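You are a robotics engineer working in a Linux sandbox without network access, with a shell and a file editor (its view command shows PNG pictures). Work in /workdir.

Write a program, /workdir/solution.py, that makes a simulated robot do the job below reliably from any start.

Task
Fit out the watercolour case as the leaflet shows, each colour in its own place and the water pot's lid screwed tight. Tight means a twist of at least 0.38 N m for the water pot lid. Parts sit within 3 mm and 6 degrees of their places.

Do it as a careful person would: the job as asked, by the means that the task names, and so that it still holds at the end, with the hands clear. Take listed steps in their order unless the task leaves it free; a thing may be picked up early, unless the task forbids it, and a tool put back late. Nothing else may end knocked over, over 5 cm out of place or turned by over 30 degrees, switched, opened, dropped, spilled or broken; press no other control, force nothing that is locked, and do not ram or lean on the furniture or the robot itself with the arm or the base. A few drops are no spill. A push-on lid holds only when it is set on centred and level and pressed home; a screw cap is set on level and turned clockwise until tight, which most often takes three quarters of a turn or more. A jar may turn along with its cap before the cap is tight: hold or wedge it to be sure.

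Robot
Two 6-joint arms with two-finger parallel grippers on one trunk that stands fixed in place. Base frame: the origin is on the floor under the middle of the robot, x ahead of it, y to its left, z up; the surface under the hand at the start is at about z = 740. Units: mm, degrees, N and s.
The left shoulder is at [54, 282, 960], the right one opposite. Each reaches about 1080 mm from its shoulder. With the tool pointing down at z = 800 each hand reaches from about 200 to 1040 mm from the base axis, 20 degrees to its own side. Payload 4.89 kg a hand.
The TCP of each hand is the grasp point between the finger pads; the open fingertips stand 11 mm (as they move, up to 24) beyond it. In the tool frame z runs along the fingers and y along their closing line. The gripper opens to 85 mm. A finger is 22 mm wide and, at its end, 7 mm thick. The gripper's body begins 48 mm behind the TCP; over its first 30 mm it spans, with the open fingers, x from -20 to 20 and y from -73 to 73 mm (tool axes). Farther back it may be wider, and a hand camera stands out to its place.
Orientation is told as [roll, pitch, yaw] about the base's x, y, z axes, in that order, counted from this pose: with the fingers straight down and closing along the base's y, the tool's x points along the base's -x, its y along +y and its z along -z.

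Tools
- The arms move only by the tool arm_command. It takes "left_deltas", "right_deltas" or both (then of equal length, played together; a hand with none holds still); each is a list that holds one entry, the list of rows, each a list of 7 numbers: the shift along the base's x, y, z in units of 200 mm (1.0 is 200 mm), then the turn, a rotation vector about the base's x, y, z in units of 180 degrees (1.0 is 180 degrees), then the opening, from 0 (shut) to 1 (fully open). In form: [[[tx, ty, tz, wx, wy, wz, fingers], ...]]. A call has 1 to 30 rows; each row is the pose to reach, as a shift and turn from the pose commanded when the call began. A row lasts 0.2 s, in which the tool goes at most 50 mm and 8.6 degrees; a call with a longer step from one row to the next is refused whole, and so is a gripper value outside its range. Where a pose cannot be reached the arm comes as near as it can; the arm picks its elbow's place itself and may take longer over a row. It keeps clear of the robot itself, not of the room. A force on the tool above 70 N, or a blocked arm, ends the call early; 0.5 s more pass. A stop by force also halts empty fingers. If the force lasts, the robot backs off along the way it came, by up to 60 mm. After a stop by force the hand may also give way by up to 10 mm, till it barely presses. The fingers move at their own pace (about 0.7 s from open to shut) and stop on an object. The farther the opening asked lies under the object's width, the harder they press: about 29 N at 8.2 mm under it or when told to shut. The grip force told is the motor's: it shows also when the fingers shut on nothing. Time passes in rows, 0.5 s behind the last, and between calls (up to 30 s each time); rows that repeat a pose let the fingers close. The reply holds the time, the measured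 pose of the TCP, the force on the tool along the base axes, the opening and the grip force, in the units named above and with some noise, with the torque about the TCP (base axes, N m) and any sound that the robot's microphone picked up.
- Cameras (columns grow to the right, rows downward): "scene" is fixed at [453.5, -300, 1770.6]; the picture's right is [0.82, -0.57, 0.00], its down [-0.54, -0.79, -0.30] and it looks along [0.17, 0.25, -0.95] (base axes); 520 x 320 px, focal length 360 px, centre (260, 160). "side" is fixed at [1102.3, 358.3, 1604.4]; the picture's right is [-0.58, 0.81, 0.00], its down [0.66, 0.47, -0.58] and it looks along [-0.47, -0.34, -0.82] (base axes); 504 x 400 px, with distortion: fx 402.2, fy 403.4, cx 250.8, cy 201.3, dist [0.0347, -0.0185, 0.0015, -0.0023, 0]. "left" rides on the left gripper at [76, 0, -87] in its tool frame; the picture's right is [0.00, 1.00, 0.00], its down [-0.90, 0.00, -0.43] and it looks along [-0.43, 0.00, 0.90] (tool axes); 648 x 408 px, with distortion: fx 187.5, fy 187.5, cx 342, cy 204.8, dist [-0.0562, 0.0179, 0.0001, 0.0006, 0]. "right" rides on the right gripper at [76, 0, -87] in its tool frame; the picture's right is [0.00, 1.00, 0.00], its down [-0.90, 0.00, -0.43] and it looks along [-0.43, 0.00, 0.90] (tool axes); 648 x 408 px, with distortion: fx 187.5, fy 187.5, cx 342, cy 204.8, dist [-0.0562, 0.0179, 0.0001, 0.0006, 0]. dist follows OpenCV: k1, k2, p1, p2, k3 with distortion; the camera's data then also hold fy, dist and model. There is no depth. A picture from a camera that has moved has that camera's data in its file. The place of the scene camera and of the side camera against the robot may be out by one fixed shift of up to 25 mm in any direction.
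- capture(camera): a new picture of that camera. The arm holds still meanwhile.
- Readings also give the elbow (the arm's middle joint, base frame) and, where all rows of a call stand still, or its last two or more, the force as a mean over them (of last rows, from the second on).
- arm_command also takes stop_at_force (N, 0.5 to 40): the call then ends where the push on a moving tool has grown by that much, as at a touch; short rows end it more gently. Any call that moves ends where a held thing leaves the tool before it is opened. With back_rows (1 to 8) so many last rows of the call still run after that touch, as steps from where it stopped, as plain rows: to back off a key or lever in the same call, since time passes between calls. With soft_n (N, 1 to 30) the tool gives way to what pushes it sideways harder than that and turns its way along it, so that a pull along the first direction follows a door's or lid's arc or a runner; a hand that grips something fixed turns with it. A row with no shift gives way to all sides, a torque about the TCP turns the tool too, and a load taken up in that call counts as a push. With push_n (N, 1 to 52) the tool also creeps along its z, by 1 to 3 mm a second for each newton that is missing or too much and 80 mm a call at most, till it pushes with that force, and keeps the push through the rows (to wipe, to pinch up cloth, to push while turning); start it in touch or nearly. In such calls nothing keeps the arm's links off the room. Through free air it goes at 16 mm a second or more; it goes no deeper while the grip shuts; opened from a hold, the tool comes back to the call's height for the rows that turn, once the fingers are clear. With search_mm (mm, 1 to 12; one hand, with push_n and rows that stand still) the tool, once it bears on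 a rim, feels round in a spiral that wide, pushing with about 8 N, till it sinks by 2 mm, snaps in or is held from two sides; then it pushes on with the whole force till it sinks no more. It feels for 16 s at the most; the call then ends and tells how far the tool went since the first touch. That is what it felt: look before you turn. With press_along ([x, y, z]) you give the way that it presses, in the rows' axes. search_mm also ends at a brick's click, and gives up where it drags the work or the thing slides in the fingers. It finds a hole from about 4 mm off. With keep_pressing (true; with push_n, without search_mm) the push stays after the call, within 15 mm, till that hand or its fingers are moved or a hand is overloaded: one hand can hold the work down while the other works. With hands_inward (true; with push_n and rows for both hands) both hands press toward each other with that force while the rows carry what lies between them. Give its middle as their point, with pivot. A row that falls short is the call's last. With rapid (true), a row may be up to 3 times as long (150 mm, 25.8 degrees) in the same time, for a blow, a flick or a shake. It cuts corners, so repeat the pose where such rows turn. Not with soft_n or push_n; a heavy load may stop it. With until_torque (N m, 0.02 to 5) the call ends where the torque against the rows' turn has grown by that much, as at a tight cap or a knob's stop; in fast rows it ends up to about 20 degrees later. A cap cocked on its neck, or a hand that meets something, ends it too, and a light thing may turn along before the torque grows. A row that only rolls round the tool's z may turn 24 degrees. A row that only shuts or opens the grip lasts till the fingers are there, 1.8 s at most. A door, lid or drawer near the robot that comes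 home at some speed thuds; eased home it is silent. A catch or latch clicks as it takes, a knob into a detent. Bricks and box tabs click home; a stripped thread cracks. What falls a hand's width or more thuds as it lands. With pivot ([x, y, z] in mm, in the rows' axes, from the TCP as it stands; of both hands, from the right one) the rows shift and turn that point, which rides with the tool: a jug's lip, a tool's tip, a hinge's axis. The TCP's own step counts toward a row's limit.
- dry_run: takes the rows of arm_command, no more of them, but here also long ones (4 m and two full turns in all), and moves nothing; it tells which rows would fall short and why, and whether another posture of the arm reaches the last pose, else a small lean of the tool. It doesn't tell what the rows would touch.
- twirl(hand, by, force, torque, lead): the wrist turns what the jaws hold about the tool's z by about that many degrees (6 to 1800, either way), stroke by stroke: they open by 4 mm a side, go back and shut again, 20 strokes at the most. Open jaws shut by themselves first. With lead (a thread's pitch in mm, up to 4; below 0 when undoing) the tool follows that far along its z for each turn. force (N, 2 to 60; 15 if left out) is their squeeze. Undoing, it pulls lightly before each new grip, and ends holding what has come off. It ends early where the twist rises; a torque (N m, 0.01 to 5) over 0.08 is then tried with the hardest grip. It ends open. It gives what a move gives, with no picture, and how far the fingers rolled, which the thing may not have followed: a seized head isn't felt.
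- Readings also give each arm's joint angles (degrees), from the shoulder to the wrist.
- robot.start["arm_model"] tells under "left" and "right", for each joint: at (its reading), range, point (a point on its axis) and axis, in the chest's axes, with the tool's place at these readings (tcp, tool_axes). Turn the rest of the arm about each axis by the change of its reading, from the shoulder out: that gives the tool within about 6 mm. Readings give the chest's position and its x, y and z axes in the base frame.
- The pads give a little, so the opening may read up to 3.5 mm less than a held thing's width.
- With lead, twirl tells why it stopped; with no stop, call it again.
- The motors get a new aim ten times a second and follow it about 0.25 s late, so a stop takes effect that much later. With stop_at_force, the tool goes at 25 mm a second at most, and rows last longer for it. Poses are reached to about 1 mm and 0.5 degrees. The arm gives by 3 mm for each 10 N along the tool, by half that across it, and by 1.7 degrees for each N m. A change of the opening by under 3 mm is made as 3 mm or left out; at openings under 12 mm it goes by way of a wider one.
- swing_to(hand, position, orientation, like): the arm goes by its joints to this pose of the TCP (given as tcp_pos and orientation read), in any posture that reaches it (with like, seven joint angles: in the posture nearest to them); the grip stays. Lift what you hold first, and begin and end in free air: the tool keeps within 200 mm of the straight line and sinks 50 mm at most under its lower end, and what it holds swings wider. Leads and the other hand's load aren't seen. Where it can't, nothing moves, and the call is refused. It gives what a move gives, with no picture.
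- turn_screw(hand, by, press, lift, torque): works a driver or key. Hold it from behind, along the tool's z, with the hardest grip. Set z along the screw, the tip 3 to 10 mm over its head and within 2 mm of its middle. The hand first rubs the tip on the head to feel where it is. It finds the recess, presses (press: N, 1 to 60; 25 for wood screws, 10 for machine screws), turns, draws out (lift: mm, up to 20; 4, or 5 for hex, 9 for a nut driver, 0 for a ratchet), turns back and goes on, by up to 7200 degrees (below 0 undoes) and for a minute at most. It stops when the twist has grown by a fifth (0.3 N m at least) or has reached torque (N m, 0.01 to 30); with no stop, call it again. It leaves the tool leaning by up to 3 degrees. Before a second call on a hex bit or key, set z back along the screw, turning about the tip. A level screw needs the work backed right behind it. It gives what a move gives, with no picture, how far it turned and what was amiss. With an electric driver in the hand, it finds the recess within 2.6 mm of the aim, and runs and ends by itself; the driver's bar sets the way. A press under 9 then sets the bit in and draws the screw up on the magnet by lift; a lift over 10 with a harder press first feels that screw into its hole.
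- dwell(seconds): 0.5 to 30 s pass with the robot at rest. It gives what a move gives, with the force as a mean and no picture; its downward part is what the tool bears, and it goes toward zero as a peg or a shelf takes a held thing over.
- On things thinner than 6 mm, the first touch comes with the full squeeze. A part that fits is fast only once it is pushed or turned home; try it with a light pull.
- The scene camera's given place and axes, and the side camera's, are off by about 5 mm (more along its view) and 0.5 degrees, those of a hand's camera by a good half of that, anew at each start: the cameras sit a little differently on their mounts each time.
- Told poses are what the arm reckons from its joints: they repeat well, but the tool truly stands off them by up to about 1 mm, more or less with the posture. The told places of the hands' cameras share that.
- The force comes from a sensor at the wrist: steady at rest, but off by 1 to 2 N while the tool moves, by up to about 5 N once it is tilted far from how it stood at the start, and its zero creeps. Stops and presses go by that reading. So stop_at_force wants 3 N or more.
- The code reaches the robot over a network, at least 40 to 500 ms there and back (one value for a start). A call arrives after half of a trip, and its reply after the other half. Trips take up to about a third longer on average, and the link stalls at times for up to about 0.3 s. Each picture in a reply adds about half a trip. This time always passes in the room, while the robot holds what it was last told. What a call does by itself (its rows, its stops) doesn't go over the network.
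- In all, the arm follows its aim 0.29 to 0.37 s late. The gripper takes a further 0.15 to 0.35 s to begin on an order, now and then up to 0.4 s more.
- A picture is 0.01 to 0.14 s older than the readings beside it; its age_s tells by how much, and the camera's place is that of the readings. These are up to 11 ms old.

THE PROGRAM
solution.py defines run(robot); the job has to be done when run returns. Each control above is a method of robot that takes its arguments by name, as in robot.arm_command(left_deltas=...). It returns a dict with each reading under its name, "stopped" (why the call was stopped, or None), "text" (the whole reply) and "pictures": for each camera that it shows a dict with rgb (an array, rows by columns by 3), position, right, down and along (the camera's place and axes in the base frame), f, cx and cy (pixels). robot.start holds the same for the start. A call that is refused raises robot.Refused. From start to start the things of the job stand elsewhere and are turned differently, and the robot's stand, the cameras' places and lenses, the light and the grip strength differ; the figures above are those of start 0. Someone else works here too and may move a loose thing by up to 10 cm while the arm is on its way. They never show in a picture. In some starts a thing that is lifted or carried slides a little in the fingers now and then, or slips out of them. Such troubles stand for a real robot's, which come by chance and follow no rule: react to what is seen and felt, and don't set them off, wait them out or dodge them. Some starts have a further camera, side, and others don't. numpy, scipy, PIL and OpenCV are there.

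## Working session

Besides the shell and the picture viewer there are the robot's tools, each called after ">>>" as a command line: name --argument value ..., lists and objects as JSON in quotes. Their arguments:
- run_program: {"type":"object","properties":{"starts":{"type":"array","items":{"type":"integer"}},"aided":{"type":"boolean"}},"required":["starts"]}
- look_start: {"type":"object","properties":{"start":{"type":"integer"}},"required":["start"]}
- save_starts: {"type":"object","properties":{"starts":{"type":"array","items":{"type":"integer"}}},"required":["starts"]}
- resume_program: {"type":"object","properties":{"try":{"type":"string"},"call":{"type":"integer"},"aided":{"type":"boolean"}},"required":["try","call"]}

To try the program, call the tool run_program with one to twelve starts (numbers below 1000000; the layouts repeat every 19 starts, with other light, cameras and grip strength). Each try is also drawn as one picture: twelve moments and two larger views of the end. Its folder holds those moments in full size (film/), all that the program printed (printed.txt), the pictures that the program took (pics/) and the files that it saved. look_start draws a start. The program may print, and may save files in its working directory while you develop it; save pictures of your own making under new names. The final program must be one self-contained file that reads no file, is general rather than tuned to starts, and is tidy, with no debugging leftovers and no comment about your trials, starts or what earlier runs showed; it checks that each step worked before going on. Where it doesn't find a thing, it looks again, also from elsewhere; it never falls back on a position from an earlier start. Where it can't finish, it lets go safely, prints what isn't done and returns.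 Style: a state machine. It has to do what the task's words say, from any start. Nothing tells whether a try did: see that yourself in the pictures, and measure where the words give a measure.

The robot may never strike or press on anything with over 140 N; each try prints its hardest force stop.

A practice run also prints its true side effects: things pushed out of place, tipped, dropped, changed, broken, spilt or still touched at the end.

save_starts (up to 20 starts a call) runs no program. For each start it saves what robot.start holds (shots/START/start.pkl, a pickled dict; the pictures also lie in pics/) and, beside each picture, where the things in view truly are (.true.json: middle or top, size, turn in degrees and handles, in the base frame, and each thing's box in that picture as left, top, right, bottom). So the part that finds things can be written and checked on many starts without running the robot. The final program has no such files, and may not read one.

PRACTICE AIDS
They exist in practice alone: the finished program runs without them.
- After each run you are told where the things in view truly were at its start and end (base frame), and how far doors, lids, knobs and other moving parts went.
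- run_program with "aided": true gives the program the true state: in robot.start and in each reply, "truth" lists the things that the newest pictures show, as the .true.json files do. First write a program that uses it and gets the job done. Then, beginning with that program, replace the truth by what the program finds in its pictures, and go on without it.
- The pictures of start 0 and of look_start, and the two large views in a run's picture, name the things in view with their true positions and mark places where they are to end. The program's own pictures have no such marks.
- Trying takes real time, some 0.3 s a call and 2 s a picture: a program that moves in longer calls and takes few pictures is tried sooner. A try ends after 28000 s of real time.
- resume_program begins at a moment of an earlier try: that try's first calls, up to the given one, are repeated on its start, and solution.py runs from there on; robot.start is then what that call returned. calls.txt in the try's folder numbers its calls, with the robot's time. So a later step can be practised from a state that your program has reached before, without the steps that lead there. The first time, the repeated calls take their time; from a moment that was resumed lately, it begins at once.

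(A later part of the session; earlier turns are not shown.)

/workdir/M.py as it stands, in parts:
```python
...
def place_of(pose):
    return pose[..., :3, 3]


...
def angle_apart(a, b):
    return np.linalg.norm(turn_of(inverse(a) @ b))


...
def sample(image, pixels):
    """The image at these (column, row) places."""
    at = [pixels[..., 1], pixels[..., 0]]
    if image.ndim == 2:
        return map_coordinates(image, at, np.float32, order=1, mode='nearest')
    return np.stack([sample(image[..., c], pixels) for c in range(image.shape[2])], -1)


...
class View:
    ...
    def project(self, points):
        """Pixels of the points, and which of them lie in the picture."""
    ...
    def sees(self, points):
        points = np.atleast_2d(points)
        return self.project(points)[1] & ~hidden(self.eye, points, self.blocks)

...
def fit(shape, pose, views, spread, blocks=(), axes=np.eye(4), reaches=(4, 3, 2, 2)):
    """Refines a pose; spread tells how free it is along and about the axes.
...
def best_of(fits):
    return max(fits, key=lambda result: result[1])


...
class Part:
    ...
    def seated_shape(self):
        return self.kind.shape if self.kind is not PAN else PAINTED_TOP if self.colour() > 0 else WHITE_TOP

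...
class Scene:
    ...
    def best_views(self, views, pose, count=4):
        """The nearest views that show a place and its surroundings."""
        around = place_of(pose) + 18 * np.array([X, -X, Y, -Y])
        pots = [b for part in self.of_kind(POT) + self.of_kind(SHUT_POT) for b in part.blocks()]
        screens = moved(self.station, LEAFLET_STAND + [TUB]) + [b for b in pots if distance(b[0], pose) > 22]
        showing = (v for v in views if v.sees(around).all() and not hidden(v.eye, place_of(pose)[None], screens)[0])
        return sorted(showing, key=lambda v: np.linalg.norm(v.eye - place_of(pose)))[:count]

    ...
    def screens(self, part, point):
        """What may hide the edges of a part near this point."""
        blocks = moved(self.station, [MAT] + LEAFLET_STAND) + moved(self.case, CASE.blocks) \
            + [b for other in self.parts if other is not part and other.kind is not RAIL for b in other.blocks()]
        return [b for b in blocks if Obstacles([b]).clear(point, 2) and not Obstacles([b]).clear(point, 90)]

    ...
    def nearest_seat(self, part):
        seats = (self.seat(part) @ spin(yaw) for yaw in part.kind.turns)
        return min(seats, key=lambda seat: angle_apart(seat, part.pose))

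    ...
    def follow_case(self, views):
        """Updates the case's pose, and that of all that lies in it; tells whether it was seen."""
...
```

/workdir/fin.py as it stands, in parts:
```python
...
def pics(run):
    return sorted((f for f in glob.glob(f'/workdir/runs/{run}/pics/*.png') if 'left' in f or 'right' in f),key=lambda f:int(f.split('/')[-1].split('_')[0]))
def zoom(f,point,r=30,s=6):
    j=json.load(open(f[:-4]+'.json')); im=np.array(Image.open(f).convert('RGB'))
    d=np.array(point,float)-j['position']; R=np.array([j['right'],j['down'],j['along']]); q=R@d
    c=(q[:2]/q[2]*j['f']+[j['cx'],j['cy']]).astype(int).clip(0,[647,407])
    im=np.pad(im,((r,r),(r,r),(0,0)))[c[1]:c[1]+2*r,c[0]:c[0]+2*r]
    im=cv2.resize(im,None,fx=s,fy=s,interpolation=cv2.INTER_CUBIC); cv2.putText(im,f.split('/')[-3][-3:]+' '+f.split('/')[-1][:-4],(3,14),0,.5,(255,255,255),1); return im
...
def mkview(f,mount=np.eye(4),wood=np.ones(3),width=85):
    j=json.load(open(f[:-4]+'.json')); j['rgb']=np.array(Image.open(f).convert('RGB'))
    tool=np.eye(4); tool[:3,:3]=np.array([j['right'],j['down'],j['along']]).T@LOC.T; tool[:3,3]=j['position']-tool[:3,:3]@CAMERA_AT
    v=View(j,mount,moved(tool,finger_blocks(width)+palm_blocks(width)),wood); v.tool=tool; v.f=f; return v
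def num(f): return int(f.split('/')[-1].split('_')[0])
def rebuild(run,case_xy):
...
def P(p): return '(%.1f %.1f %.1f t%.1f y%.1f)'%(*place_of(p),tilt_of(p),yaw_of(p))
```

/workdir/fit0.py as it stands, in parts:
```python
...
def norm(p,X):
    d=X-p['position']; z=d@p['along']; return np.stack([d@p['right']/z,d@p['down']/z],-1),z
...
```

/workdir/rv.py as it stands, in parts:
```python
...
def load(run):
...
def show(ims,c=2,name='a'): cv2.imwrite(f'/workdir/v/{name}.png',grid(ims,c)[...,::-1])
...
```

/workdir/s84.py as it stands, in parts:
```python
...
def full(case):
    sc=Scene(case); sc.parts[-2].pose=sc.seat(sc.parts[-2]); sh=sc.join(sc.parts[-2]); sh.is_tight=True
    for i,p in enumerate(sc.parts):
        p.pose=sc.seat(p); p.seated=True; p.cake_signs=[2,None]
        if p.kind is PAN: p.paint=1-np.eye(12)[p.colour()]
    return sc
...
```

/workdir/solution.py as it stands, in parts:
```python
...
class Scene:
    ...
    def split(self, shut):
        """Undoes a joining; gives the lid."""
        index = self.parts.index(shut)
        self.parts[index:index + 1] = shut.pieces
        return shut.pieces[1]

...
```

View /workdir/v/a.png

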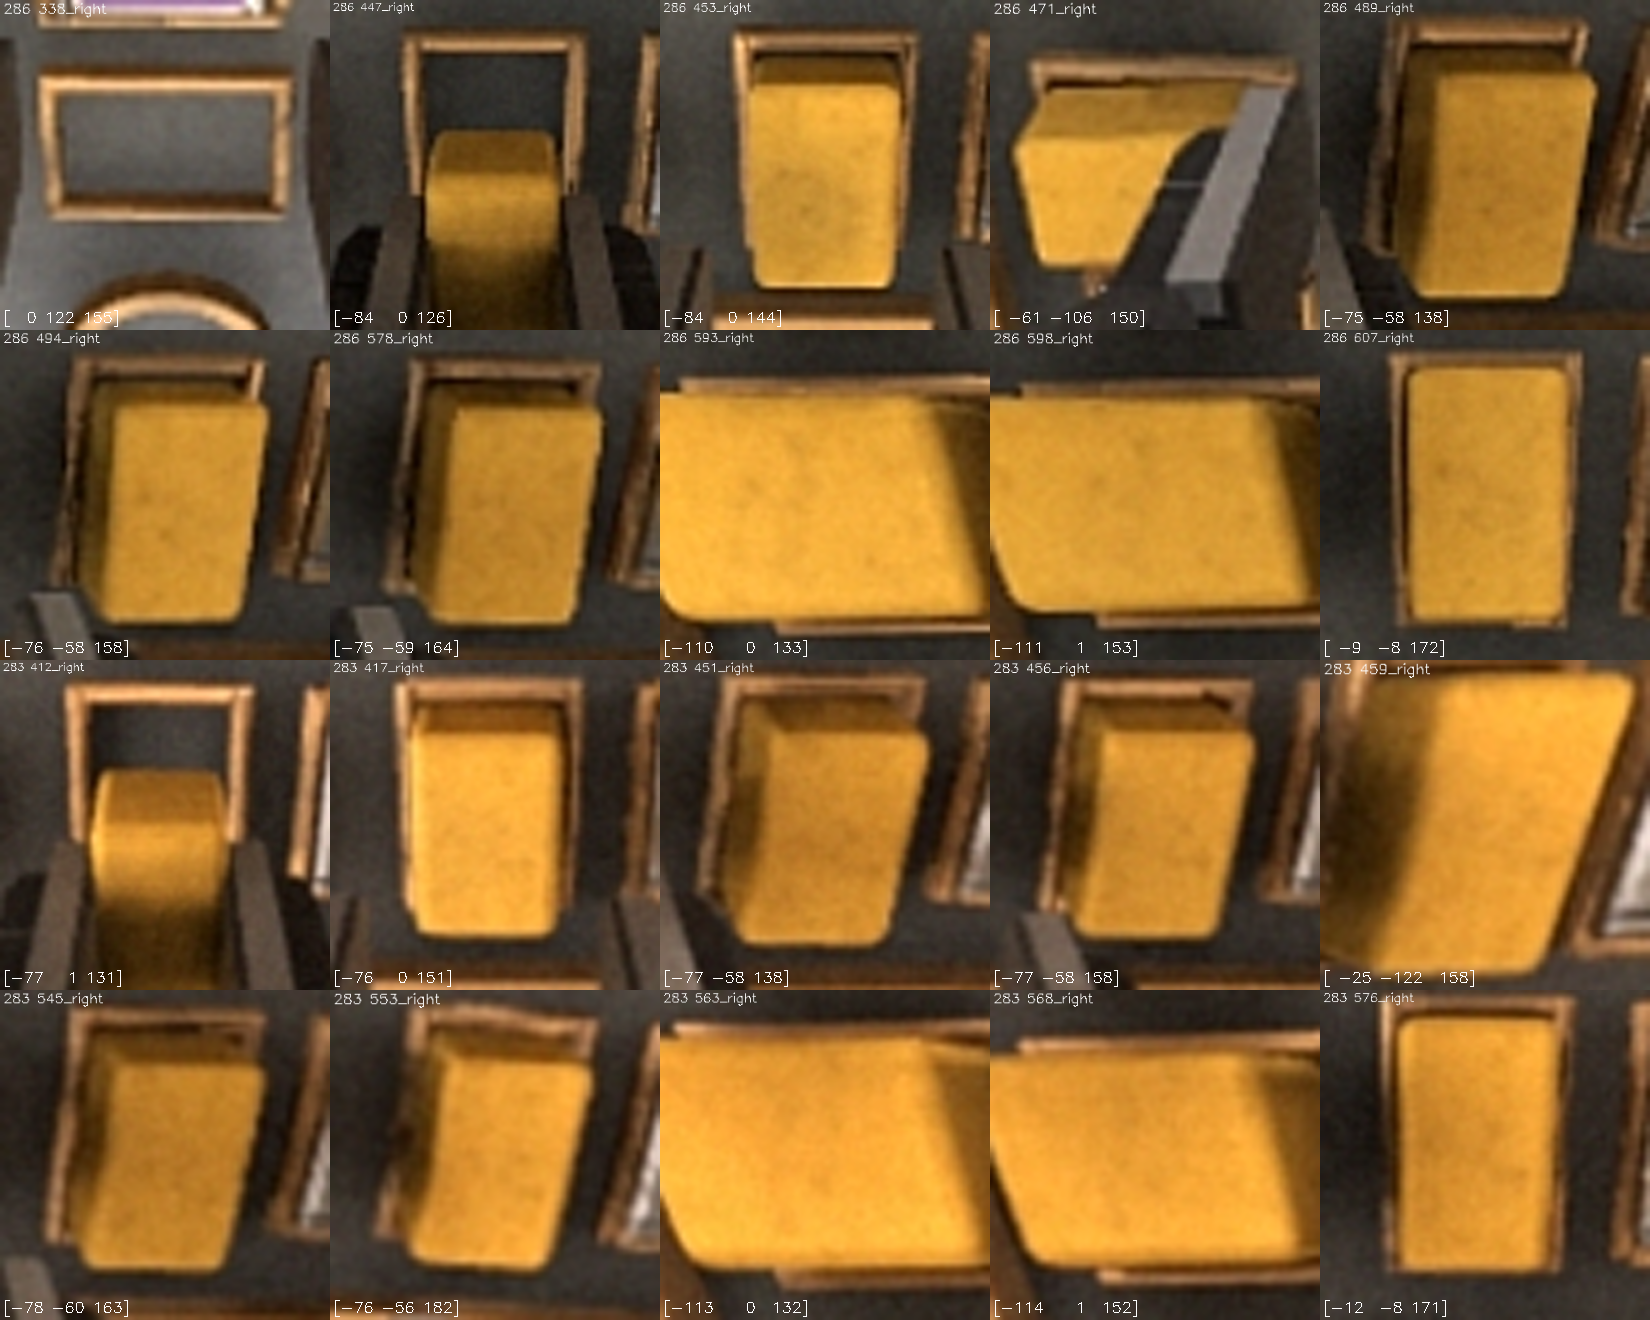

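```bash
cd /workdir; cat > s95.py <<'E'
from s84 import *
from scipy.spatial.transform import Rotation as Rr
XY={281:(665,-60),282:(815,-110),283:(713,-11),284:(715,40),285:(765,-60),286:(715,-160),287:(715,-10),288:(714,40),289:(815,-10),290:(715,-10),291:(814,40),292:(665,-11)}
n=int(sys.argv[1])
case,F,get=rebuild('033_start%d'%n,XY[n]); ks=sorted(F); vs=[get(k) for k in ks[-4:]]
sc=full(case); sc.follow_case(sc.best_views(vs,sc.case)); p=[q for q in sc.parts if q.step.name=='sponge'][0]; c=place_of(p.pose)
L=[]
for k in ks[-60:]:
    v=get(k); d=v.eye-c
    if v.sees(c[None]+[0,0,10])[0] and np.linalg.norm(d)<260:
        px=sample(v.rgb,v.project(c+np.array([[0,0,10],[-12,8,10],[12,-8,10],[-12,-8,10],[12,8,10]]))[0])
        if (px[:,0]>2.3*px[:,2]).all(): L.append((k,d,v))
i=[j for j,e in enumerate(L) if abs(e[1][1])<12 and 135<e[1][2]<160 and -100<e[1][0]]
L=L[i[0]:] if i else L[2:]
views=[e[2] for e in L]
seat=sc.nearest_seat(p); shape=p.seated_shape(); blocks=sc.screens(p,place_of(seat))
def rot(rv,dz):
    q=seat.copy(); q[:3,:3]=Rr.from_rotvec(np.radians(rv)).as_matrix()@seat[:3,:3]; q[2,3]+=dz; return q
res=[fit(shape,s,views,[3,3,3,6,6,5],blocks) for s in (seat,rot([9,0,0],2),rot([-9,0,0],2),rot([0,6,0],2),rot([0,-6,0],2))]
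def D(r): return 'xyz%s rot%s s%.2f'%((r[0][:3,3]-seat[:3,3]).round(1),np.degrees(Rr.from_matrix(r[0][:3,:3]@seat[:3,:3].T).as_rotvec()).round(1),r[1])
print(n,len(views),'best',D(best_of(res)),'| from tilted starts, max angle %.1f'%max(angle_apart(seat,r[0]) for r in res))
k=L[0][0]; cv2.imwrite(f'v/sp{n}.png',cv2.resize(zoom(F[k],c,34,6),(400,400))[...,::-1])
E
seq 281 292 | OMP_NUM_THREADS=1 timeout 400 xargs -P2 -n1 python s95.py | sort; python -c "
from fin import *
show([cv2.imread(f'v/sp{n}.png')[...,::-1] for n in range(281,293)],4)"
```

```text
281 17 best xyz[ 0.4  0.  -0.7] rot[-0.2  0.5 -0.1] s0.66 | from tilted starts, max angle 0.5
282 14 best xyz[-0.5 -0.6 -1.1] rot[1.8 2.3 0.8] s0.69 | from tilted starts, max angle 3.5
283 13 best xyz[ 0.8 -0.7 -1.3] rot[-0.8  0.9  0.6] s0.67 | from tilted starts, max angle 4.9
284 15 best xyz[ 0.1 -0.3 -0.5] rot[0.9 3.8 0.2] s0.63 | from tilted starts, max angle 4.3
285 15 best xyz[ 0.4  0.5 -1.1] rot[ 1.4  0.7 -0.1] s0.66 | from tilted starts, max angle 2.2
286 13 best xyz[0.2 0.4 0.8] rot[ 4.5 -6.3 -0.2] s0.64 | from tilted starts, max angle 8.3
287 13 best xyz[ 0.3 -0.5 -0.9] rot[1.7 0.4 0.2] s0.71 | from tilted starts, max angle 2.1
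288 12 best xyz[-1.1  0.7 -0.3] rot[ 4.5  0.6 -0.2] s0.61 | from tilted starts, max angle 7.0
289 14 best xyz[ 0.6  0.3 -1. ] rot[6.  2.5 0.8] s0.71 | from tilted starts, max angle 6.8
290 13 best xyz[-0.5 -0.8 -0.9] rot[-9.3 -0.3 -0.4] s0.61 | from tilted starts, max angle 9.3
291 17 best xyz[ 0.6  1.  -0.2] rot[2.1 2.3 0.5] s0.61 | from tilted starts, max angle 3.9
292 13 best xyz[ 0.7  0.8 -1. ] rot[0.9 0.4 0.3] s0.66 | from tilted starts, max angle 1.4
```

View /workdir/v/a.png

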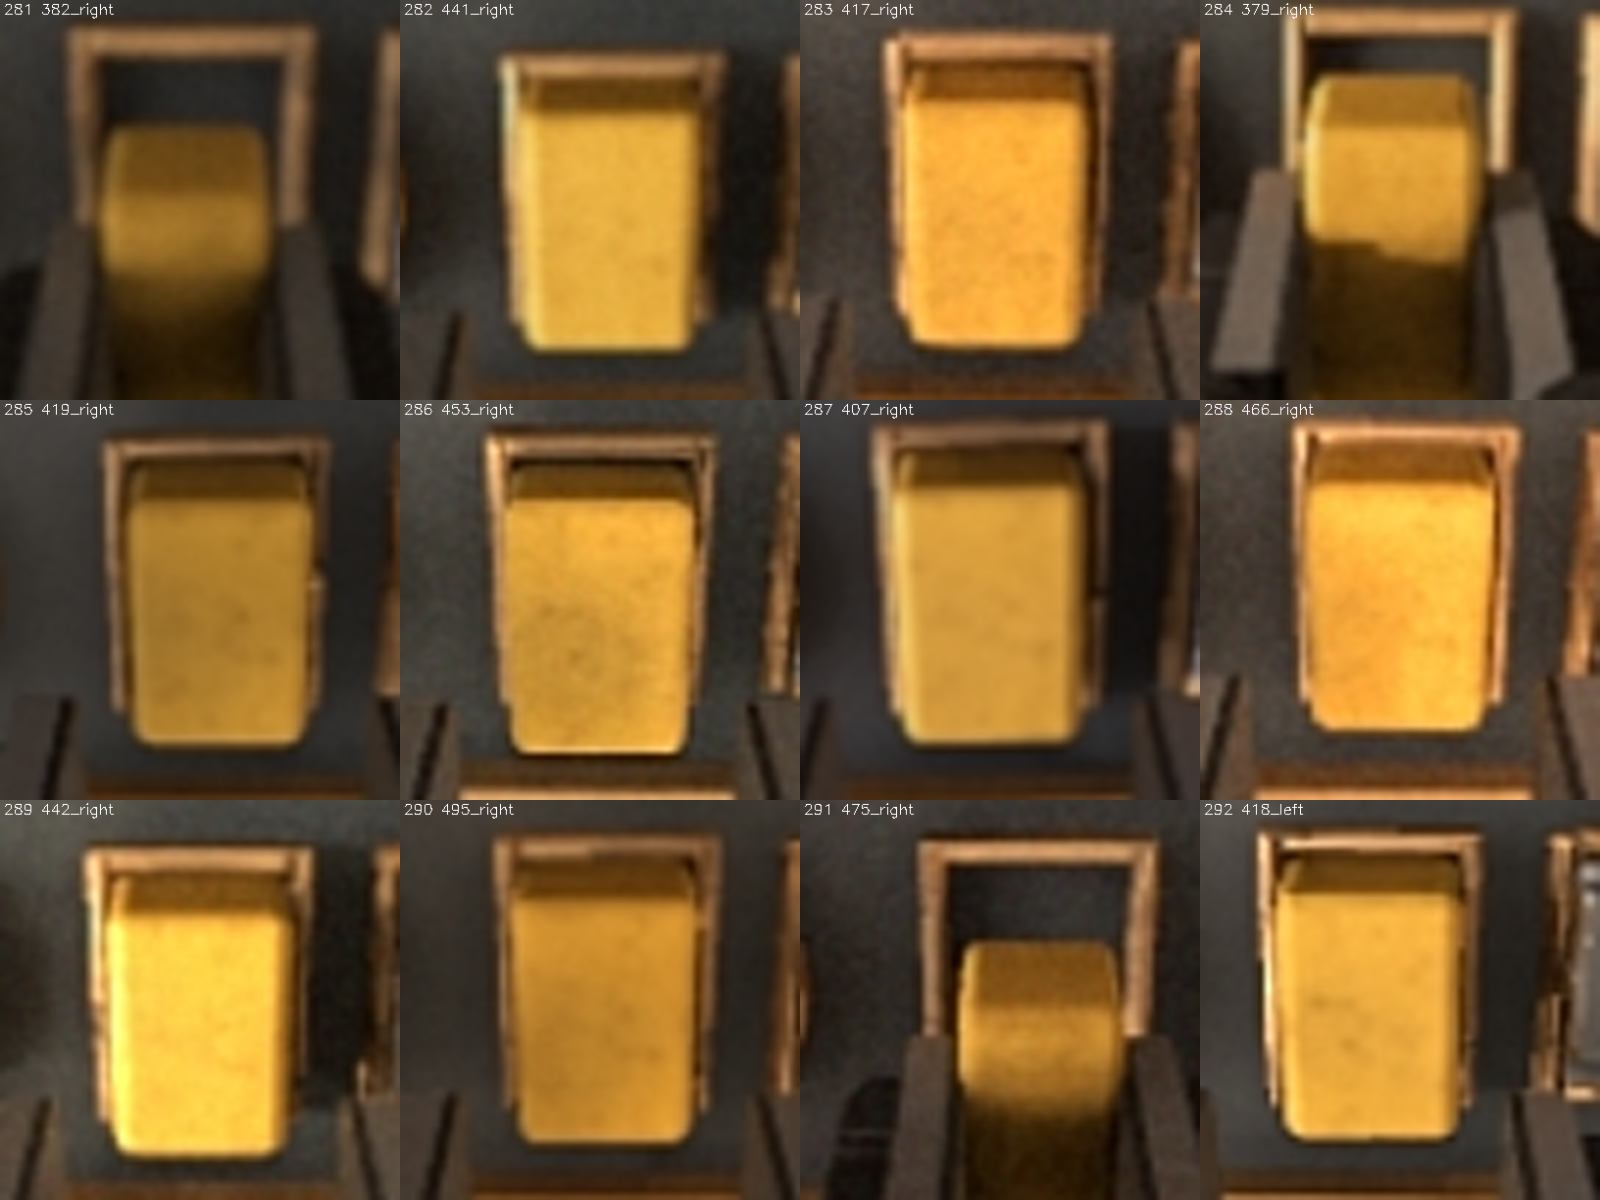

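```bash
cd /workdir; sed -n 1340,1365p solution.py; sed -n 1957,2037p solution.py; grep -n "def misfit" -A48 solution.py; sed -n 366,384p solution.py; sed -n 440,456p runs/033_start286/calls.txt; cat runs/033_start286/printed.txt
```

```text
            self.balks.append(goals[-1])
            raise Setback(f'the {self.name} arm fell short')
        self.aim = shift(0.3 * error) @ self.aim

    def withdraw(self, way):
        """Leaves what it has touched, gently at first."""
        near = shift(9 * unit(way)) @ self.aim
        self.play(self.line(self.aim, near, 3) + self.line(near, self.drawn_in(shift(way) @ self.aim), 15))
        self.aim = self.pose

    def feel(self, goal, creep, step, force):
        """Moves toward a goal, in short steps over the last stretch; tells whether something was touched."""
        way = place_of(goal - self.aim)
        near = shift(-unit(way) * min(creep, 0.9 * np.linalg.norm(way))) @ goal
        return self.play(self.line(self.aim, near, 4.5) + self.line(near, goal, step), stop_at_force=force)

    def press(self, poses, force, **options):
        """Runs through poses while pushing along the tool, then takes the push off; gives the torque under it."""
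        ended = self.play(poses, push_n=force, **options)
        torque = self.torque
        if not ended:
            self.aim = self.pose @ shift(0.3 * force * Z)
            self.play([self.pose])
        return torque

    def idle_torque(self):
    def let_go(self, arm, opening):
        arm.set_jaws(opening)
        self.holding = False
        arm.withdraw(HOVER * Z)

    # ------------------------------------------------------------ putting it down

    def bring(self):
        """Takes the part over its target; over a seat, looks where the case now stands."""
        part, scene, (arm, grip, target, purpose) = self.part, self.scene, self.plan
        self.travel(arm, shift(25 * Z) @ target @ grip.pose)
        if not self.holds():
            raise Setback('it left the fingers')
        if purpose != SEAT:
            return self.lay if purpose == LAY else self.topple
        part.pose = arm.pose @ inverse(grip.pose)
        if not scene.follow_case([arm.look()]):
            self.unsure_at = scene.case
            raise Setback('the case is not where it was')
        self.plan = Plan(arm, grip, Planner(scene, self.arms, part).seat_for(arm, grip), SEAT)
        if self.plan.target is None:
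            raise Setback('its seat is out of reach')
        if np.linalg.norm(place_of(shift(25 * Z) @ self.plan.target @ grip.pose - arm.pose)) > 12:
            part.tries += 1
            return self.bring if part.tries <= MOST_TRIES else self.recover
        return self.set_lid_on if part.kind is LID else self.seat

    def lower(self, depth):
        """Lowers the part on its target till it touches; gives how far above the target it then is."""
        arm, grip, target, _ = self.plan
        tool = target @ grip.pose
        arm.go(shift(18 * Z) @ tool)
        arm.feel(shift(-depth * Z) @ tool, 8 + depth, 1, 4)
        return arm.pose[2, 3] - tool[2, 3]

    def lay(self):
        """Lays the part down on the mat, to be taken anew."""
        part, (arm, grip, target, _) = self.part, self.plan
        self.lower(3)
        part.pose, part.in_the_way = lying_flat(part.kind, target, [self.scene.station[2, 3]]), False
        self.let_go(arm, grip.width + RELEASE_GAP)
        return self.choose

    def topple(self):
        """Stands the rail on its far end and lowers the other one, so that it swivels in the fingers."""
        arm, grip, target, _ = self.plan
        self.lower(8)
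        arm.play(swivel(arm.aim), stop_at_force=15)
        self.part.pose = self.unsure_at = target @ grip.pose @ inverse(UPENDED @ END_HOLD) @ shift(4 * Z)
        self.let_go(arm, grip.opening)
        return self.choose

    def seat(self):
        """Lowers the part into its seat; if it catches on the rim, feels round for the way in."""
        part, (arm, grip, target, _) = self.part, self.plan
        height = self.lower(3)
        if height > 1.5:
            arm.press([arm.aim] * 3, 8, search_mm=2.5 if part.kind.is_round and height < 5 else 4)
            height = arm.pose[2, 3] - (target @ grip.pose)[2, 3]
        if height > 2.5:
            arm.withdraw(30 * Z)
            self.unsure_at = target
            raise Setback('it does not go into its seat')
        part.pose = target
        self.let_go(arm, grip.width + RELEASE_GAP)
        return self.check

    def check(self):
        """Makes sure that the part lies in its seat; a rail, which will bear the pans, is seen from all sides."""
        part, scene = self.part, self.scene
        part.seated = True
        if part.kind is RAIL or not scene.is_seated(part, [self.plan.arm.look()]):
            self.unsure_at = part.pose
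            self.seek()
        if not part.seated:
            raise Setback('it does not lie in its seat')
        self.searches = 0
        return self.choose

    # ------------------------------------------------------------ the lid

1062:    def misfit(self, part, pose):
1063-        """How far a pose is from the part's seat; from 1 on, the part would lie on or beside the seat's rim."""
1064-        seat = self.nearest_seat(part)
1065-        if part.kind.is_round:
1066-            angle = tilt_of(pose)
1067-        elif part.kind is BRUSH:
1068-            angle = angle_between(pose[:3, 0], seat[:3, 0])
1069-        else:
1070-            angle = angle_apart(seat, pose)
1071-        rise = pose[2, 3] - seat[2, 3]
1072-        return max(distance(pose, seat) / 3, rise / 2.5, min(rise, angle / 7), angle / part.kind.slack)
1073-
1074-    def is_seated(self, part, views):
1075-        """Whether the views show the part in its seat, and no pose out of it explains them clearly better."""
1076-        if not part.is_ready() or self.misfit(part, part.pose) > 2:
1077-            return False
1078-        seat = self.nearest_seat(part)
1079-        shape, blocks = part.seated_shape(), self.screens(part, place_of(seat))
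1080-        pose, share = fit(shape, seat, views, [1, 1, 0.1, 0.1, 0.1, 2], blocks, reaches=(4, 3, 2))
1081-        if share < LEAST_SHARE or not part.looks_right(pose, views):
1082-            return False
1083-        starts = [part.pose] + [shift(3.5 * way) @ seat for way in (X, -X, Y, -Y, Z)] if len(views) > 1 else []
1084-        rivals = [fit(shape, start, views, [3, 3, 3, 6, 6, 5], blocks) for start in starts]
1085-        rivals = [rival for rival in rivals if rival[0][2, 3] > seat[2, 3] - 2.5]
1086-        favour = 1.1 if part.kind in (PAN, DISH) else 1.25
1087-        return self.misfit(part, best_of(rivals + [(pose, favour * share)])[0]) < 1
1088-
1089-    def bears_pans(self, part):
1090-        return part.kind is RAIL and part.seated and any(
1091-            pan.seated and pan.step.seat[0, 3] == part.step.seat[0, 3] for pan in self.of_kind(PAN))
1092-
1093-    def judge(self, part, views):
1094-        """Notes whether a part is seated, and tells it."""
1095-        part.seated = self.is_seated(part, views)
1096-        if part.seated:
1097-            part.pose = self.nearest_seat(part)
1098-        return part.seated
1099-
1100-    def join(self, lid):
1101-        """Makes one part of the lid and the pot in its ring; gives it."""
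1102-        index, shut = self.parts.index(lid), Part(SHUT_POT_STEP)
1103-        shut.pieces, self.parts[index - 1:index + 1] = self.parts[index - 1:index + 1], [shut]
1104-        shut.pose = put_at(lid.pose, [*lid.pose[:2, 3], self.seat(shut)[2, 3]])
1105-        return shut
1106-
1107-    def split(self, shut):
1108-        """Undoes a joining; gives the lid."""
1109-        index = self.parts.index(shut)
1110-        self.parts[index:index + 1] = shut.pieces
    def height(self, poses):
        """How far the middle lies above the lowest point in these attitudes."""
        up = np.abs(poses[..., 2, :3])
        if self.is_round:
            return (np.hypot(up[..., 0], up[..., 1]) * self.size[0] + up[..., 2] * self.size[2]) / 2
        return up @ self.size / 2


PAN_EDGES = box_edges((9.7, 15.2, -4.5), (9.7, 15.2, 6))
RIM_EDGES = box_edges((9.7, 15.2, 4.5), (9.7, 15.2, 6))
CAKE = decal(rectangle(7.8, 13.3), 6.2, 3.0)
PAINTED_PAN = Shape('white', PAN_EDGES, [CAKE], shading=0.7)
WHITE_TOP, PAINTED_TOP = Shape('white', RIM_EDGES, shading=0.7), Shape('white', RIM_EDGES, [CAKE], shading=0.7)
PAN_ON_ITS_SIDE = Shape('white', box_edges((9.2, 15.2, -6.5), (9.2, 15.2, 6.5)), shading=0.7)
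POT_EDGES = round_edges((18, -21), (19.3, -18.5), (19.3, 4), (16.3, 21))
SHUT_POT_EDGES = round_edges((18, -22.5), (19.3, -20), (20.3, 9.5), (20.3, 22))
HANDLE_EDGES = ridges(stack((circle(3, 12), -62), (circle(5, 12), -35), (circle(5, 12), 62))[:, [2, 0, 1]], 4.0)
ANY_HEADING = (0, 30, -30, 60, -60, 90, -90)

440 762.6 s capture
441 763.8 s arm_command
442 767.4 s arm_command
443 769.0 s arm_command
444 770.9 s arm_command
445 771.0 s capture
446 772.3 s arm_command
447 772.4 s capture
448 774.0 s arm_command
449 774.1 s capture
450 777.9 s arm_command
451 781.0 s arm_command
452 782.5 s arm_command
453 783.8 s arm_command
454 785.8 s arm_command
455 789.5 s arm_command
456 792.6 s arm_command
The case is fitted out.
```

```bash
cd /workdir; grep -n "^def fit" -B1 -A62 solution.py; grep -n "^def box_edges" -A22 solution.py; grep -n "^class Shape" -A30 solution.py;  grep -n "def is_seated\|def in_seat\|def sits\|def confirm\|def check_seat" solution.py; ls src; cat mk.py
```

```text
590-
591:def fit(shape, pose, views, spread, blocks=(), axes=np.eye(4), reaches=(4, 3, 2, 2)):
592-    """Refines a pose; spread tells how free it is along and about the axes.
593-
594-    Gives the pose and the share of the shape's edges that are seen where it puts them.
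595-    """
596-    frame = put_at(axes, place_of(pose))
597-    start, state, share = inverse(frame) @ pose, np.zeros(6), 0.0
598-    for reach in reaches if views else ():
599-        matches = [match_edges(shape, pose, view, reach, list(blocks)) for view in views]
600-        points, gains, offsets, found = (np.concatenate(m) for m in zip(*matches))
601-        if found.sum() < 8:
602-            return pose, 0.0
603-        rows = rigid_rows(points[found], gains[found], put_at(frame, place_of(pose)))
604-        change = robust_step(rows, offsets[found], state, spread, reach / 4)
605-        state += change
606-        pose = frame @ motion(state) @ start
607-        share = np.exp(-(offsets[found] - rows @ change) ** 2).sum() / (len(found) + 4)
608-    return pose, share
609-
610-
611-def best_of(fits):
612-    return max(fits, key=lambda result: result[1])
613-
614-
615-def calibrate(case, views):
616-    """Finds the case and how the camera sits on its mount, from views in differing attitudes."""
617-    spread = [30, 30, 0.3, 0.02, 0.02, 10, 1, 1, 1, 0.1, 0.1, 0.1]
618-    start, state, share = case, np.zeros(12), 0.0
619-    for reach in (9, 7, 5, 4, 3, 2, 2):
620-        rows, offsets, total = [], [], 0
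621-        for view in views:
622-            points, gains, offset, found = match_edges(CASE, case, view, reach, [])
623-            rows.append(np.hstack([rigid_rows(points, gains, case), -rigid_rows(points, gains, view.pose)])[found])
624-            offsets.append(offset[found])
625-            total += len(found)
626-        rows, offsets = np.vstack(rows), np.concatenate(offsets)
627-        change = robust_step(rows, offsets, state, spread, reach / 4)
628-        state += change
629-        case, mount = start @ motion(state[:6]), motion(state[6:])
630-        for view in views:
631-            view.mount(mount)
632-        share = np.exp(-(offsets - rows @ change) ** 2).sum() / (total + 4)
633-    return case, mount, share
634-
635-
636-def has_hue(colours, wood, hues):
637-    """Which colours differ from wood and lie in these ranges."""
638-    logs = np.log((colours + 3.0) / wood)
639-    green, blue = logs[..., 1] - logs[..., 0], logs[..., 2] - logs[..., 0]
640-    fits = np.hypot(green, blue) > 0.2
641-    for value, (low, high) in zip((green, blue, logs[..., 2]), hues):
642-        fits &= (low < value) & (value < high)
643-    return fits
644-
645-
646-def plan_maps(views, area, z, cell, hues):
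647-    """The views' edges on a level plane, and where they show these hues; columns run along x, rows along y."""
648-    x0, x1, y0, y1 = area
649-    x, y = np.meshgrid(np.arange(x0, x1, cell), np.arange(y0, y1, cell))
650-    points = np.stack([x, y, np.full(x.shape, z)], -1)
651-    edges, patches, weights = 0, np.zeros(x.shape), 1e-3
652-    for view in views:
653-        pixels, inside = view.project(points)
274:def box_edges(*profile):
275-    """The edges of a box-like body, from (half length, half width, height) triples."""
276-    return ridges(stack(*((rectangle(x, y), z) for x, y, z in profile)), 3.0, 18)
277-
278-
279-def round_edges(*profile):
280-    """The edges of a round body, from (radius, height) pairs."""
281-    return ridges(stack(*((circle(radius), z) for radius, z in profile)), 4.0)
282-
283-
284-# ---------------------------------------------------------------- the kit and its leaflet
285-
286-# The case's frame: origin in the middle of its underside, x to its back, y to its left.
287-FLOOR, WALL_HEIGHT = 8.0, 18.0
288-RAIL_ROWS, RAIL_Y, CELL_PITCH = (45.0, -16.0), 55.5, 26.0
289-SPONGE_AT, DISH_AT, RING_AT = (46.0, -56.3), (-17.0, -88.2), (46.0, -114.2)
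290-FORK_X, FORK_YS = -64.0, (-20.0, 60.0)
291-CASE_WALLS = [wall for s in (1, -1) for wall in (block(s * 84.4, s * 92, -153, 153, 0, WALL_HEIGHT),
292-                                                 block(-92, 92, s * 145.1, s * 153, 0, WALL_HEIGHT))]
293-
294-
295-def case_blocks():
296-    blocks = list(CASE_WALLS)
251:class Shape:
252-    """The edges that a part shows, and the tint that sets it off from what lies round it."""
253-
254-    def __init__(self, tint, solid, patches=(), shading=0.0, blocks=()):
255-        samples = np.vstack([solid, *patches])
256-        self.tint, self.shading, self.blocks = tint, shading, list(blocks)
257-        self.points, self.tangents = samples[:, 0], samples[:, 1]
258-        self.normals = samples[:, 2:].swapaxes(0, 1)
259-        self.values = np.ones((2, len(samples)))
260-        self.values[1, len(solid):] = 0
261-
262-    def steps(self, poses, eye, every=1):
263-        """For each pose and sample the expected step in tint across the edge; 0 if unseen."""
264-        local = np.einsum('hji,hj->hi', poses[:, :3, :3], eye - place_of(poses))
265-        grazing = 0.06 * np.linalg.norm(local, axis=1, keepdims=True)
266-        seen = []
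267-        for normals, values in zip(self.normals[:, ::every], self.values[:, ::every]):
268-            facing = local @ normals.T - (self.points[::every] * normals).sum(1) > grazing
269-            seen.append(facing * values * (1 + self.shading * poses[:, 2, :3] @ normals.T))
270-        step = seen[0] - seen[1]
271-        return np.sign(step) * (np.abs(step) > 0.25)
272-
273-
274-def box_edges(*profile):
275-    """The edges of a box-like body, from (half length, half width, height) triples."""
276-    return ridges(stack(*((rectangle(x, y), z) for x, y, z in profile)), 3.0, 18)
277-
278-
279-def round_edges(*profile):
280-    """The edges of a round body, from (radius, height) pairs."""
281-    return ridges(stack(*((circle(radius), z) for radius, z in profile)), 4.0)
1074:    def is_seated(self, part, views):
1_head.py
2_geom.py
3_shapes.py
4_vision.py
5_recognise.py
6_scene.py
7_arm.py
8_plan.py
9_job.py
import glob,sys,os
import re
def text(): return re.sub(r'\n{4,}','\n\n\n',re.sub(r'(\n# -{20,} .*\n)\n(?=\n?(class|def|@))',r'\1\n',''.join(open(f).read().strip('\n')+'\n\n\n' for f in sorted(glob.glob('/workdir/src/[0-9]*.py'))))).rstrip()+'\n'
t='/workdir/.M%d'%os.getpid(); open(t,'w').write(text()); os.replace(t,'/workdir/M.py')
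if len(sys.argv)>1:
    open('/workdir/solution.py','w').write(text()+''.join(open(f).read() for f in sys.argv[1:] if f!='final'))
```

```bash
cd /workdir; ls runs/033_start286/pics | awk -F_ '$1>=425 && $1<=456' | grep png | tr '\n' ' '; sed -n 1399,1427p solution.py; sed -n 1459,1490p solution.py; sed -n 1856,1880p solution.py; sed -n 1899,1956p solution.py; cat > s96.py <<'E'
from fin import *
ims=[]
for f in pics('033_start286'):
    if 425<=num(f)<=456:
        j=json.load(open(f[:-4]+'.json')); im=np.array(Image.open(f).convert('RGB'))[100:330,200:480]; im=cv2.resize(im,None,fx=1.6,fy=1.6,interpolation=cv2.INTER_CUBIC)
        cv2.putText(im,f.split('/')[-1][:-4]+str(np.round(j['position'])),(3,14),0,.5,(255,255,255),1); ims.append(im)
        v=mkview(f); print(num(f),P(v.tool))
show(ims,4)
E
python s96.py
```

```text
430_left.png 436_left.png 439_right.png 441_right.png 447_right.png 453_right.png 455_right.png def handholds(kind, seating):
    """The ways to hold a kind: the tool's poses in its frame, the widths, and how much each is disliked."""
    sides = [spin(yaw) for yaw in range(0, 360, 15 if kind.is_round else 180 if seating or kind.is_long else 90)]
    if kind is PAN and not seating:
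        sides += [turn(90 * X), turn(-90 * X)]
    most = kind.leans if seating or kind is BRUSH else 180
    depth = POT.depth if kind is SHUT_POT and not seating else kind.depth
    found = []
    for side, lean, offset, ease in itertools.product(sides, range(-most, most + 1, 5), kind.offsets, (0, 1.5)):
        along, across = np.abs(side[:3, :2]).argmax(0)
        width, aside = kind.size[across], offset * kind.size[along] * np.eye(3)[along]
        pose = shift(aside) @ side @ turn(lean * Y) @ DOWN @ shift((depth - ease - fingertip(width)) * Z)
        found.append((pose, width, 2 * ease + 6 * abs(offset - kind.offsets[0]) + 0.2 * abs(lean) * seating
                      + 9 * (across == 2)))
    return tuple(np.array(column) for column in zip(*found))


def rolled(grip, degrees):
    """A part's attitude when rolled from upright about the closing line; if held by top and bottom, about its y."""
    closing = grip.pose[:3, 1]
    return turn(degrees * (closing if abs(closing[2]) < 0.5 else Y))


# To turn a rail over, it is pinched near one end and stood on the edge of the other; all in the rail's frame.
PINCH, HINGE = np.array([-58.0, 0, -2]), np.array([80.5, 0, -4])
END_HOLD = turn(180 * X) @ shift(PINCH[0], 0, -2.5) @ turn(-43 * Y) @ DOWN @ shift(-11, 0, -fingertip(RAIL.size[1]))
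UPENDED = shift(HINGE * X) @ turn(70 * Y) @ shift(-HINGE)


    def grips(self, pose, seating):
        """Yields arms and grips for the part at this pose, the handiest first; obstacles are not heeded."""
        poses, widths, costs = handholds(self.kind, seating)
        tools = pose @ poses
        tilts = np.degrees(np.arccos(np.clip(-tools[:, 2, 2], -1, 1)))
        leans = np.degrees(np.arccos(np.clip(-poses[:, 2, 2], -1, 1)))
        costs = costs + 0.05 * tilts + 0.04 * np.abs(leans) + 6 * np.abs(tools[:, 2, 1])
        for miss in self.part.misses:
            costs = costs + 2 * (np.abs(tools - miss)[:, :3].max(1) < [0.1, 0.1, 0.1, 2]).all(1)
        options = []
        for arm in self.arms:
            turning = 3 - np.einsum('ij,nij->n', arm.aim[:3, :3], tools[:, :3, :3])
            effort = costs + 0.5 * np.sqrt(np.abs(turning)) + distance(arm.aim, pose) / 300
            options += [(effort[i] + tight, arm, Grip(poses[i], widths[i], widths[i] + gap))
                        for i in np.flatnonzero(tilts <= STEEPEST + 0.5) if arm.reaches(tools[i])
                        for gap, tight in ((14, 0), (9, 1), (6, 3))]
        for _, arm, grip in self.while_time_lasts(sorted(options, key=lambda option: option[0])):
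            yield arm, grip

    def seat_for(self, arm, grip):
        """The pose in its seat to which this arm can bring the part, or None."""
        seat, kind = self.scene.seat(self.part), self.kind
        to_be_turned = kind in (LID, SHUT_POT) and not self.part.is_tight
        if to_be_turned and arm.name != 'right' or angle_between(grip.pose[:3, 2], -Z) > kind.leans + 8:
            return None
        targets = [seat @ spin(yaw - kind.is_round * heading_of(grip.pose)) for yaw in kind.turns]
        if not kind.is_round:
            targets.sort(key=lambda target: abs(arm.roll(target @ grip.pose) - 0.5 * arm.roll(arm.aim)))
        return next((target for target in targets if self.can_put(arm, grip, target)), None)

    def is_seat_free(self):
    def look(self):
        """Measures the part from beside and from above the place of the grip."""
        part, scene = self.part, self.scene
        arm, hover = self.make_plan()
        arm.opening, views = self.plan.grip.opening, []
        for tool in side_views(arm, hover, scene.obstacles())[:1] + [hover]:
            self.travel(arm, tool)
            views.append(arm.look())
        sighting = scene.sight(part, part.pose, views)
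        if sighting.share < LEAST_SHARE + 0.07:
            self.unsure_at = part.pose
            scene.refute(part)
            raise Setback('it is not where it was seen')
        part.take(sighting)
        scene.deal_colours()
        if scene.judge(part, views) or part not in self.due_parts():
            return self.choose
        if part.is_doubtful() and tilt_of(part.pose) < 8 and Planner(scene, self.arms, part).peeps(part.pose):
            return self.peep
        taker, start = self.make_plan()
        is_there = taker is arm and distance(start, hover) < 15 and angle_apart(start, hover) < 25
        if not is_there:
            return self.choose
        return self.nudge if self.plan.purpose == NUDGE else self.take

    def holds(self):
        """Whether the jaws stand at the width of the part."""
        width, kind = self.plan.grip.width, self.part.kind
        return -kind.give * kind.stretch(width) < self.plan.arm.width - width < 2.5

    def miss(self, grip, trouble):
        """Notes a grip that failed, so that another is tried next; gives the setback."""
        self.part.misses.append(self.part.pose @ grip.pose)
        self.unsure_at = self.part.pose
        return Setback(trouble)

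    def enclose(self, arm, grip):
        """Brings the open fingers down on both sides of the part."""
        tool = self.part.pose @ grip.pose
        arm.opening = grip.opening
        self.move(arm, tool @ shift((10 - HOVER) * Z))
        if arm.feel(tool, 16, 2.5, 6) and np.linalg.norm(place_of(tool - arm.pose)) > 2:
            arm.withdraw(-35 * tool[:3, 2])
            raise self.miss(grip, 'the fingers met something')

    def grasp(self, arm, grip):
        self.enclose(arm, grip)
        self.holding, kind = True, self.part.kind
        arm.set_jaws(grip.width - kind.squeeze * kind.stretch(grip.width))
        if not self.holds():
            setback = self.miss(grip, 'the grip missed')
            if not arm.is_laden():
                self.scene.refute(self.part)
            self.let_go(arm, grip.opening)
            raise setback

    def nudge(self):
        """Slides the part along between the open fingers, to be taken anew."""
        part, (arm, grip, target, _) = self.part, self.plan
        self.enclose(arm, grip)
        way = place_of(target - part.pose) * [1, 1, 0]
        play = unit(way) * (grip.opening - grip.width) / 2
        arm.feel(shift(way + play) @ arm.aim, 30, 2, 8)
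        arm.go(shift(-play) @ arm.aim)
        part.pose = self.unsure_at = put_at(target, [*(arm.pose @ inverse(grip.pose))[:2, 3], target[2, 3]])
        arm.withdraw(HOVER * Z)
        return self.choose

    def take(self):
        """Grips the part and lifts it; a round part is first centred by a grip across the one that counts."""
        part, (arm, grip, _, purpose) = self.part, self.plan
        if purpose == SEAT and part.kind.is_round and tilt_of(part.pose) < 3:
            planner = Planner(self.scene, self.arms, part)
            crosswise = (grip._replace(pose=spin(yaw) @ grip.pose) for yaw in (90, -90, 75, -75, 60, -60))
            for across in itertools.islice((g for g in crosswise if planner.can_take(arm, g, part.pose)), 1):
                self.grasp(arm, across)
                self.let_go(arm, across.opening)
        self.grasp(arm, grip)
        arm.withdraw(32 * Z)
        if not self.holds():
            raise Setback('it slid in the fingers')
        return self.clamp_pot if purpose == SEAT and part.kind is SHUT_POT and not part.is_tight else self.bring

430 (699.1 -169.7 814.4 t179.8 y-44.9)
436 (699.4 -169.5 835.6 t179.8 y-120.8)
439 (867.1 -512.8 805.1 t159.9 y-6.8)
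441 (846.7 -515.6 818.8 t159.9 y-6.8)
447 (758.8 -216.6 813.3 t175.0 y-2.4)
453 (758.7 -216.4 830.4 t175.1 y-2.9)
455 (774.4 -580.8 842.0 t179.9 y-107.4)
```

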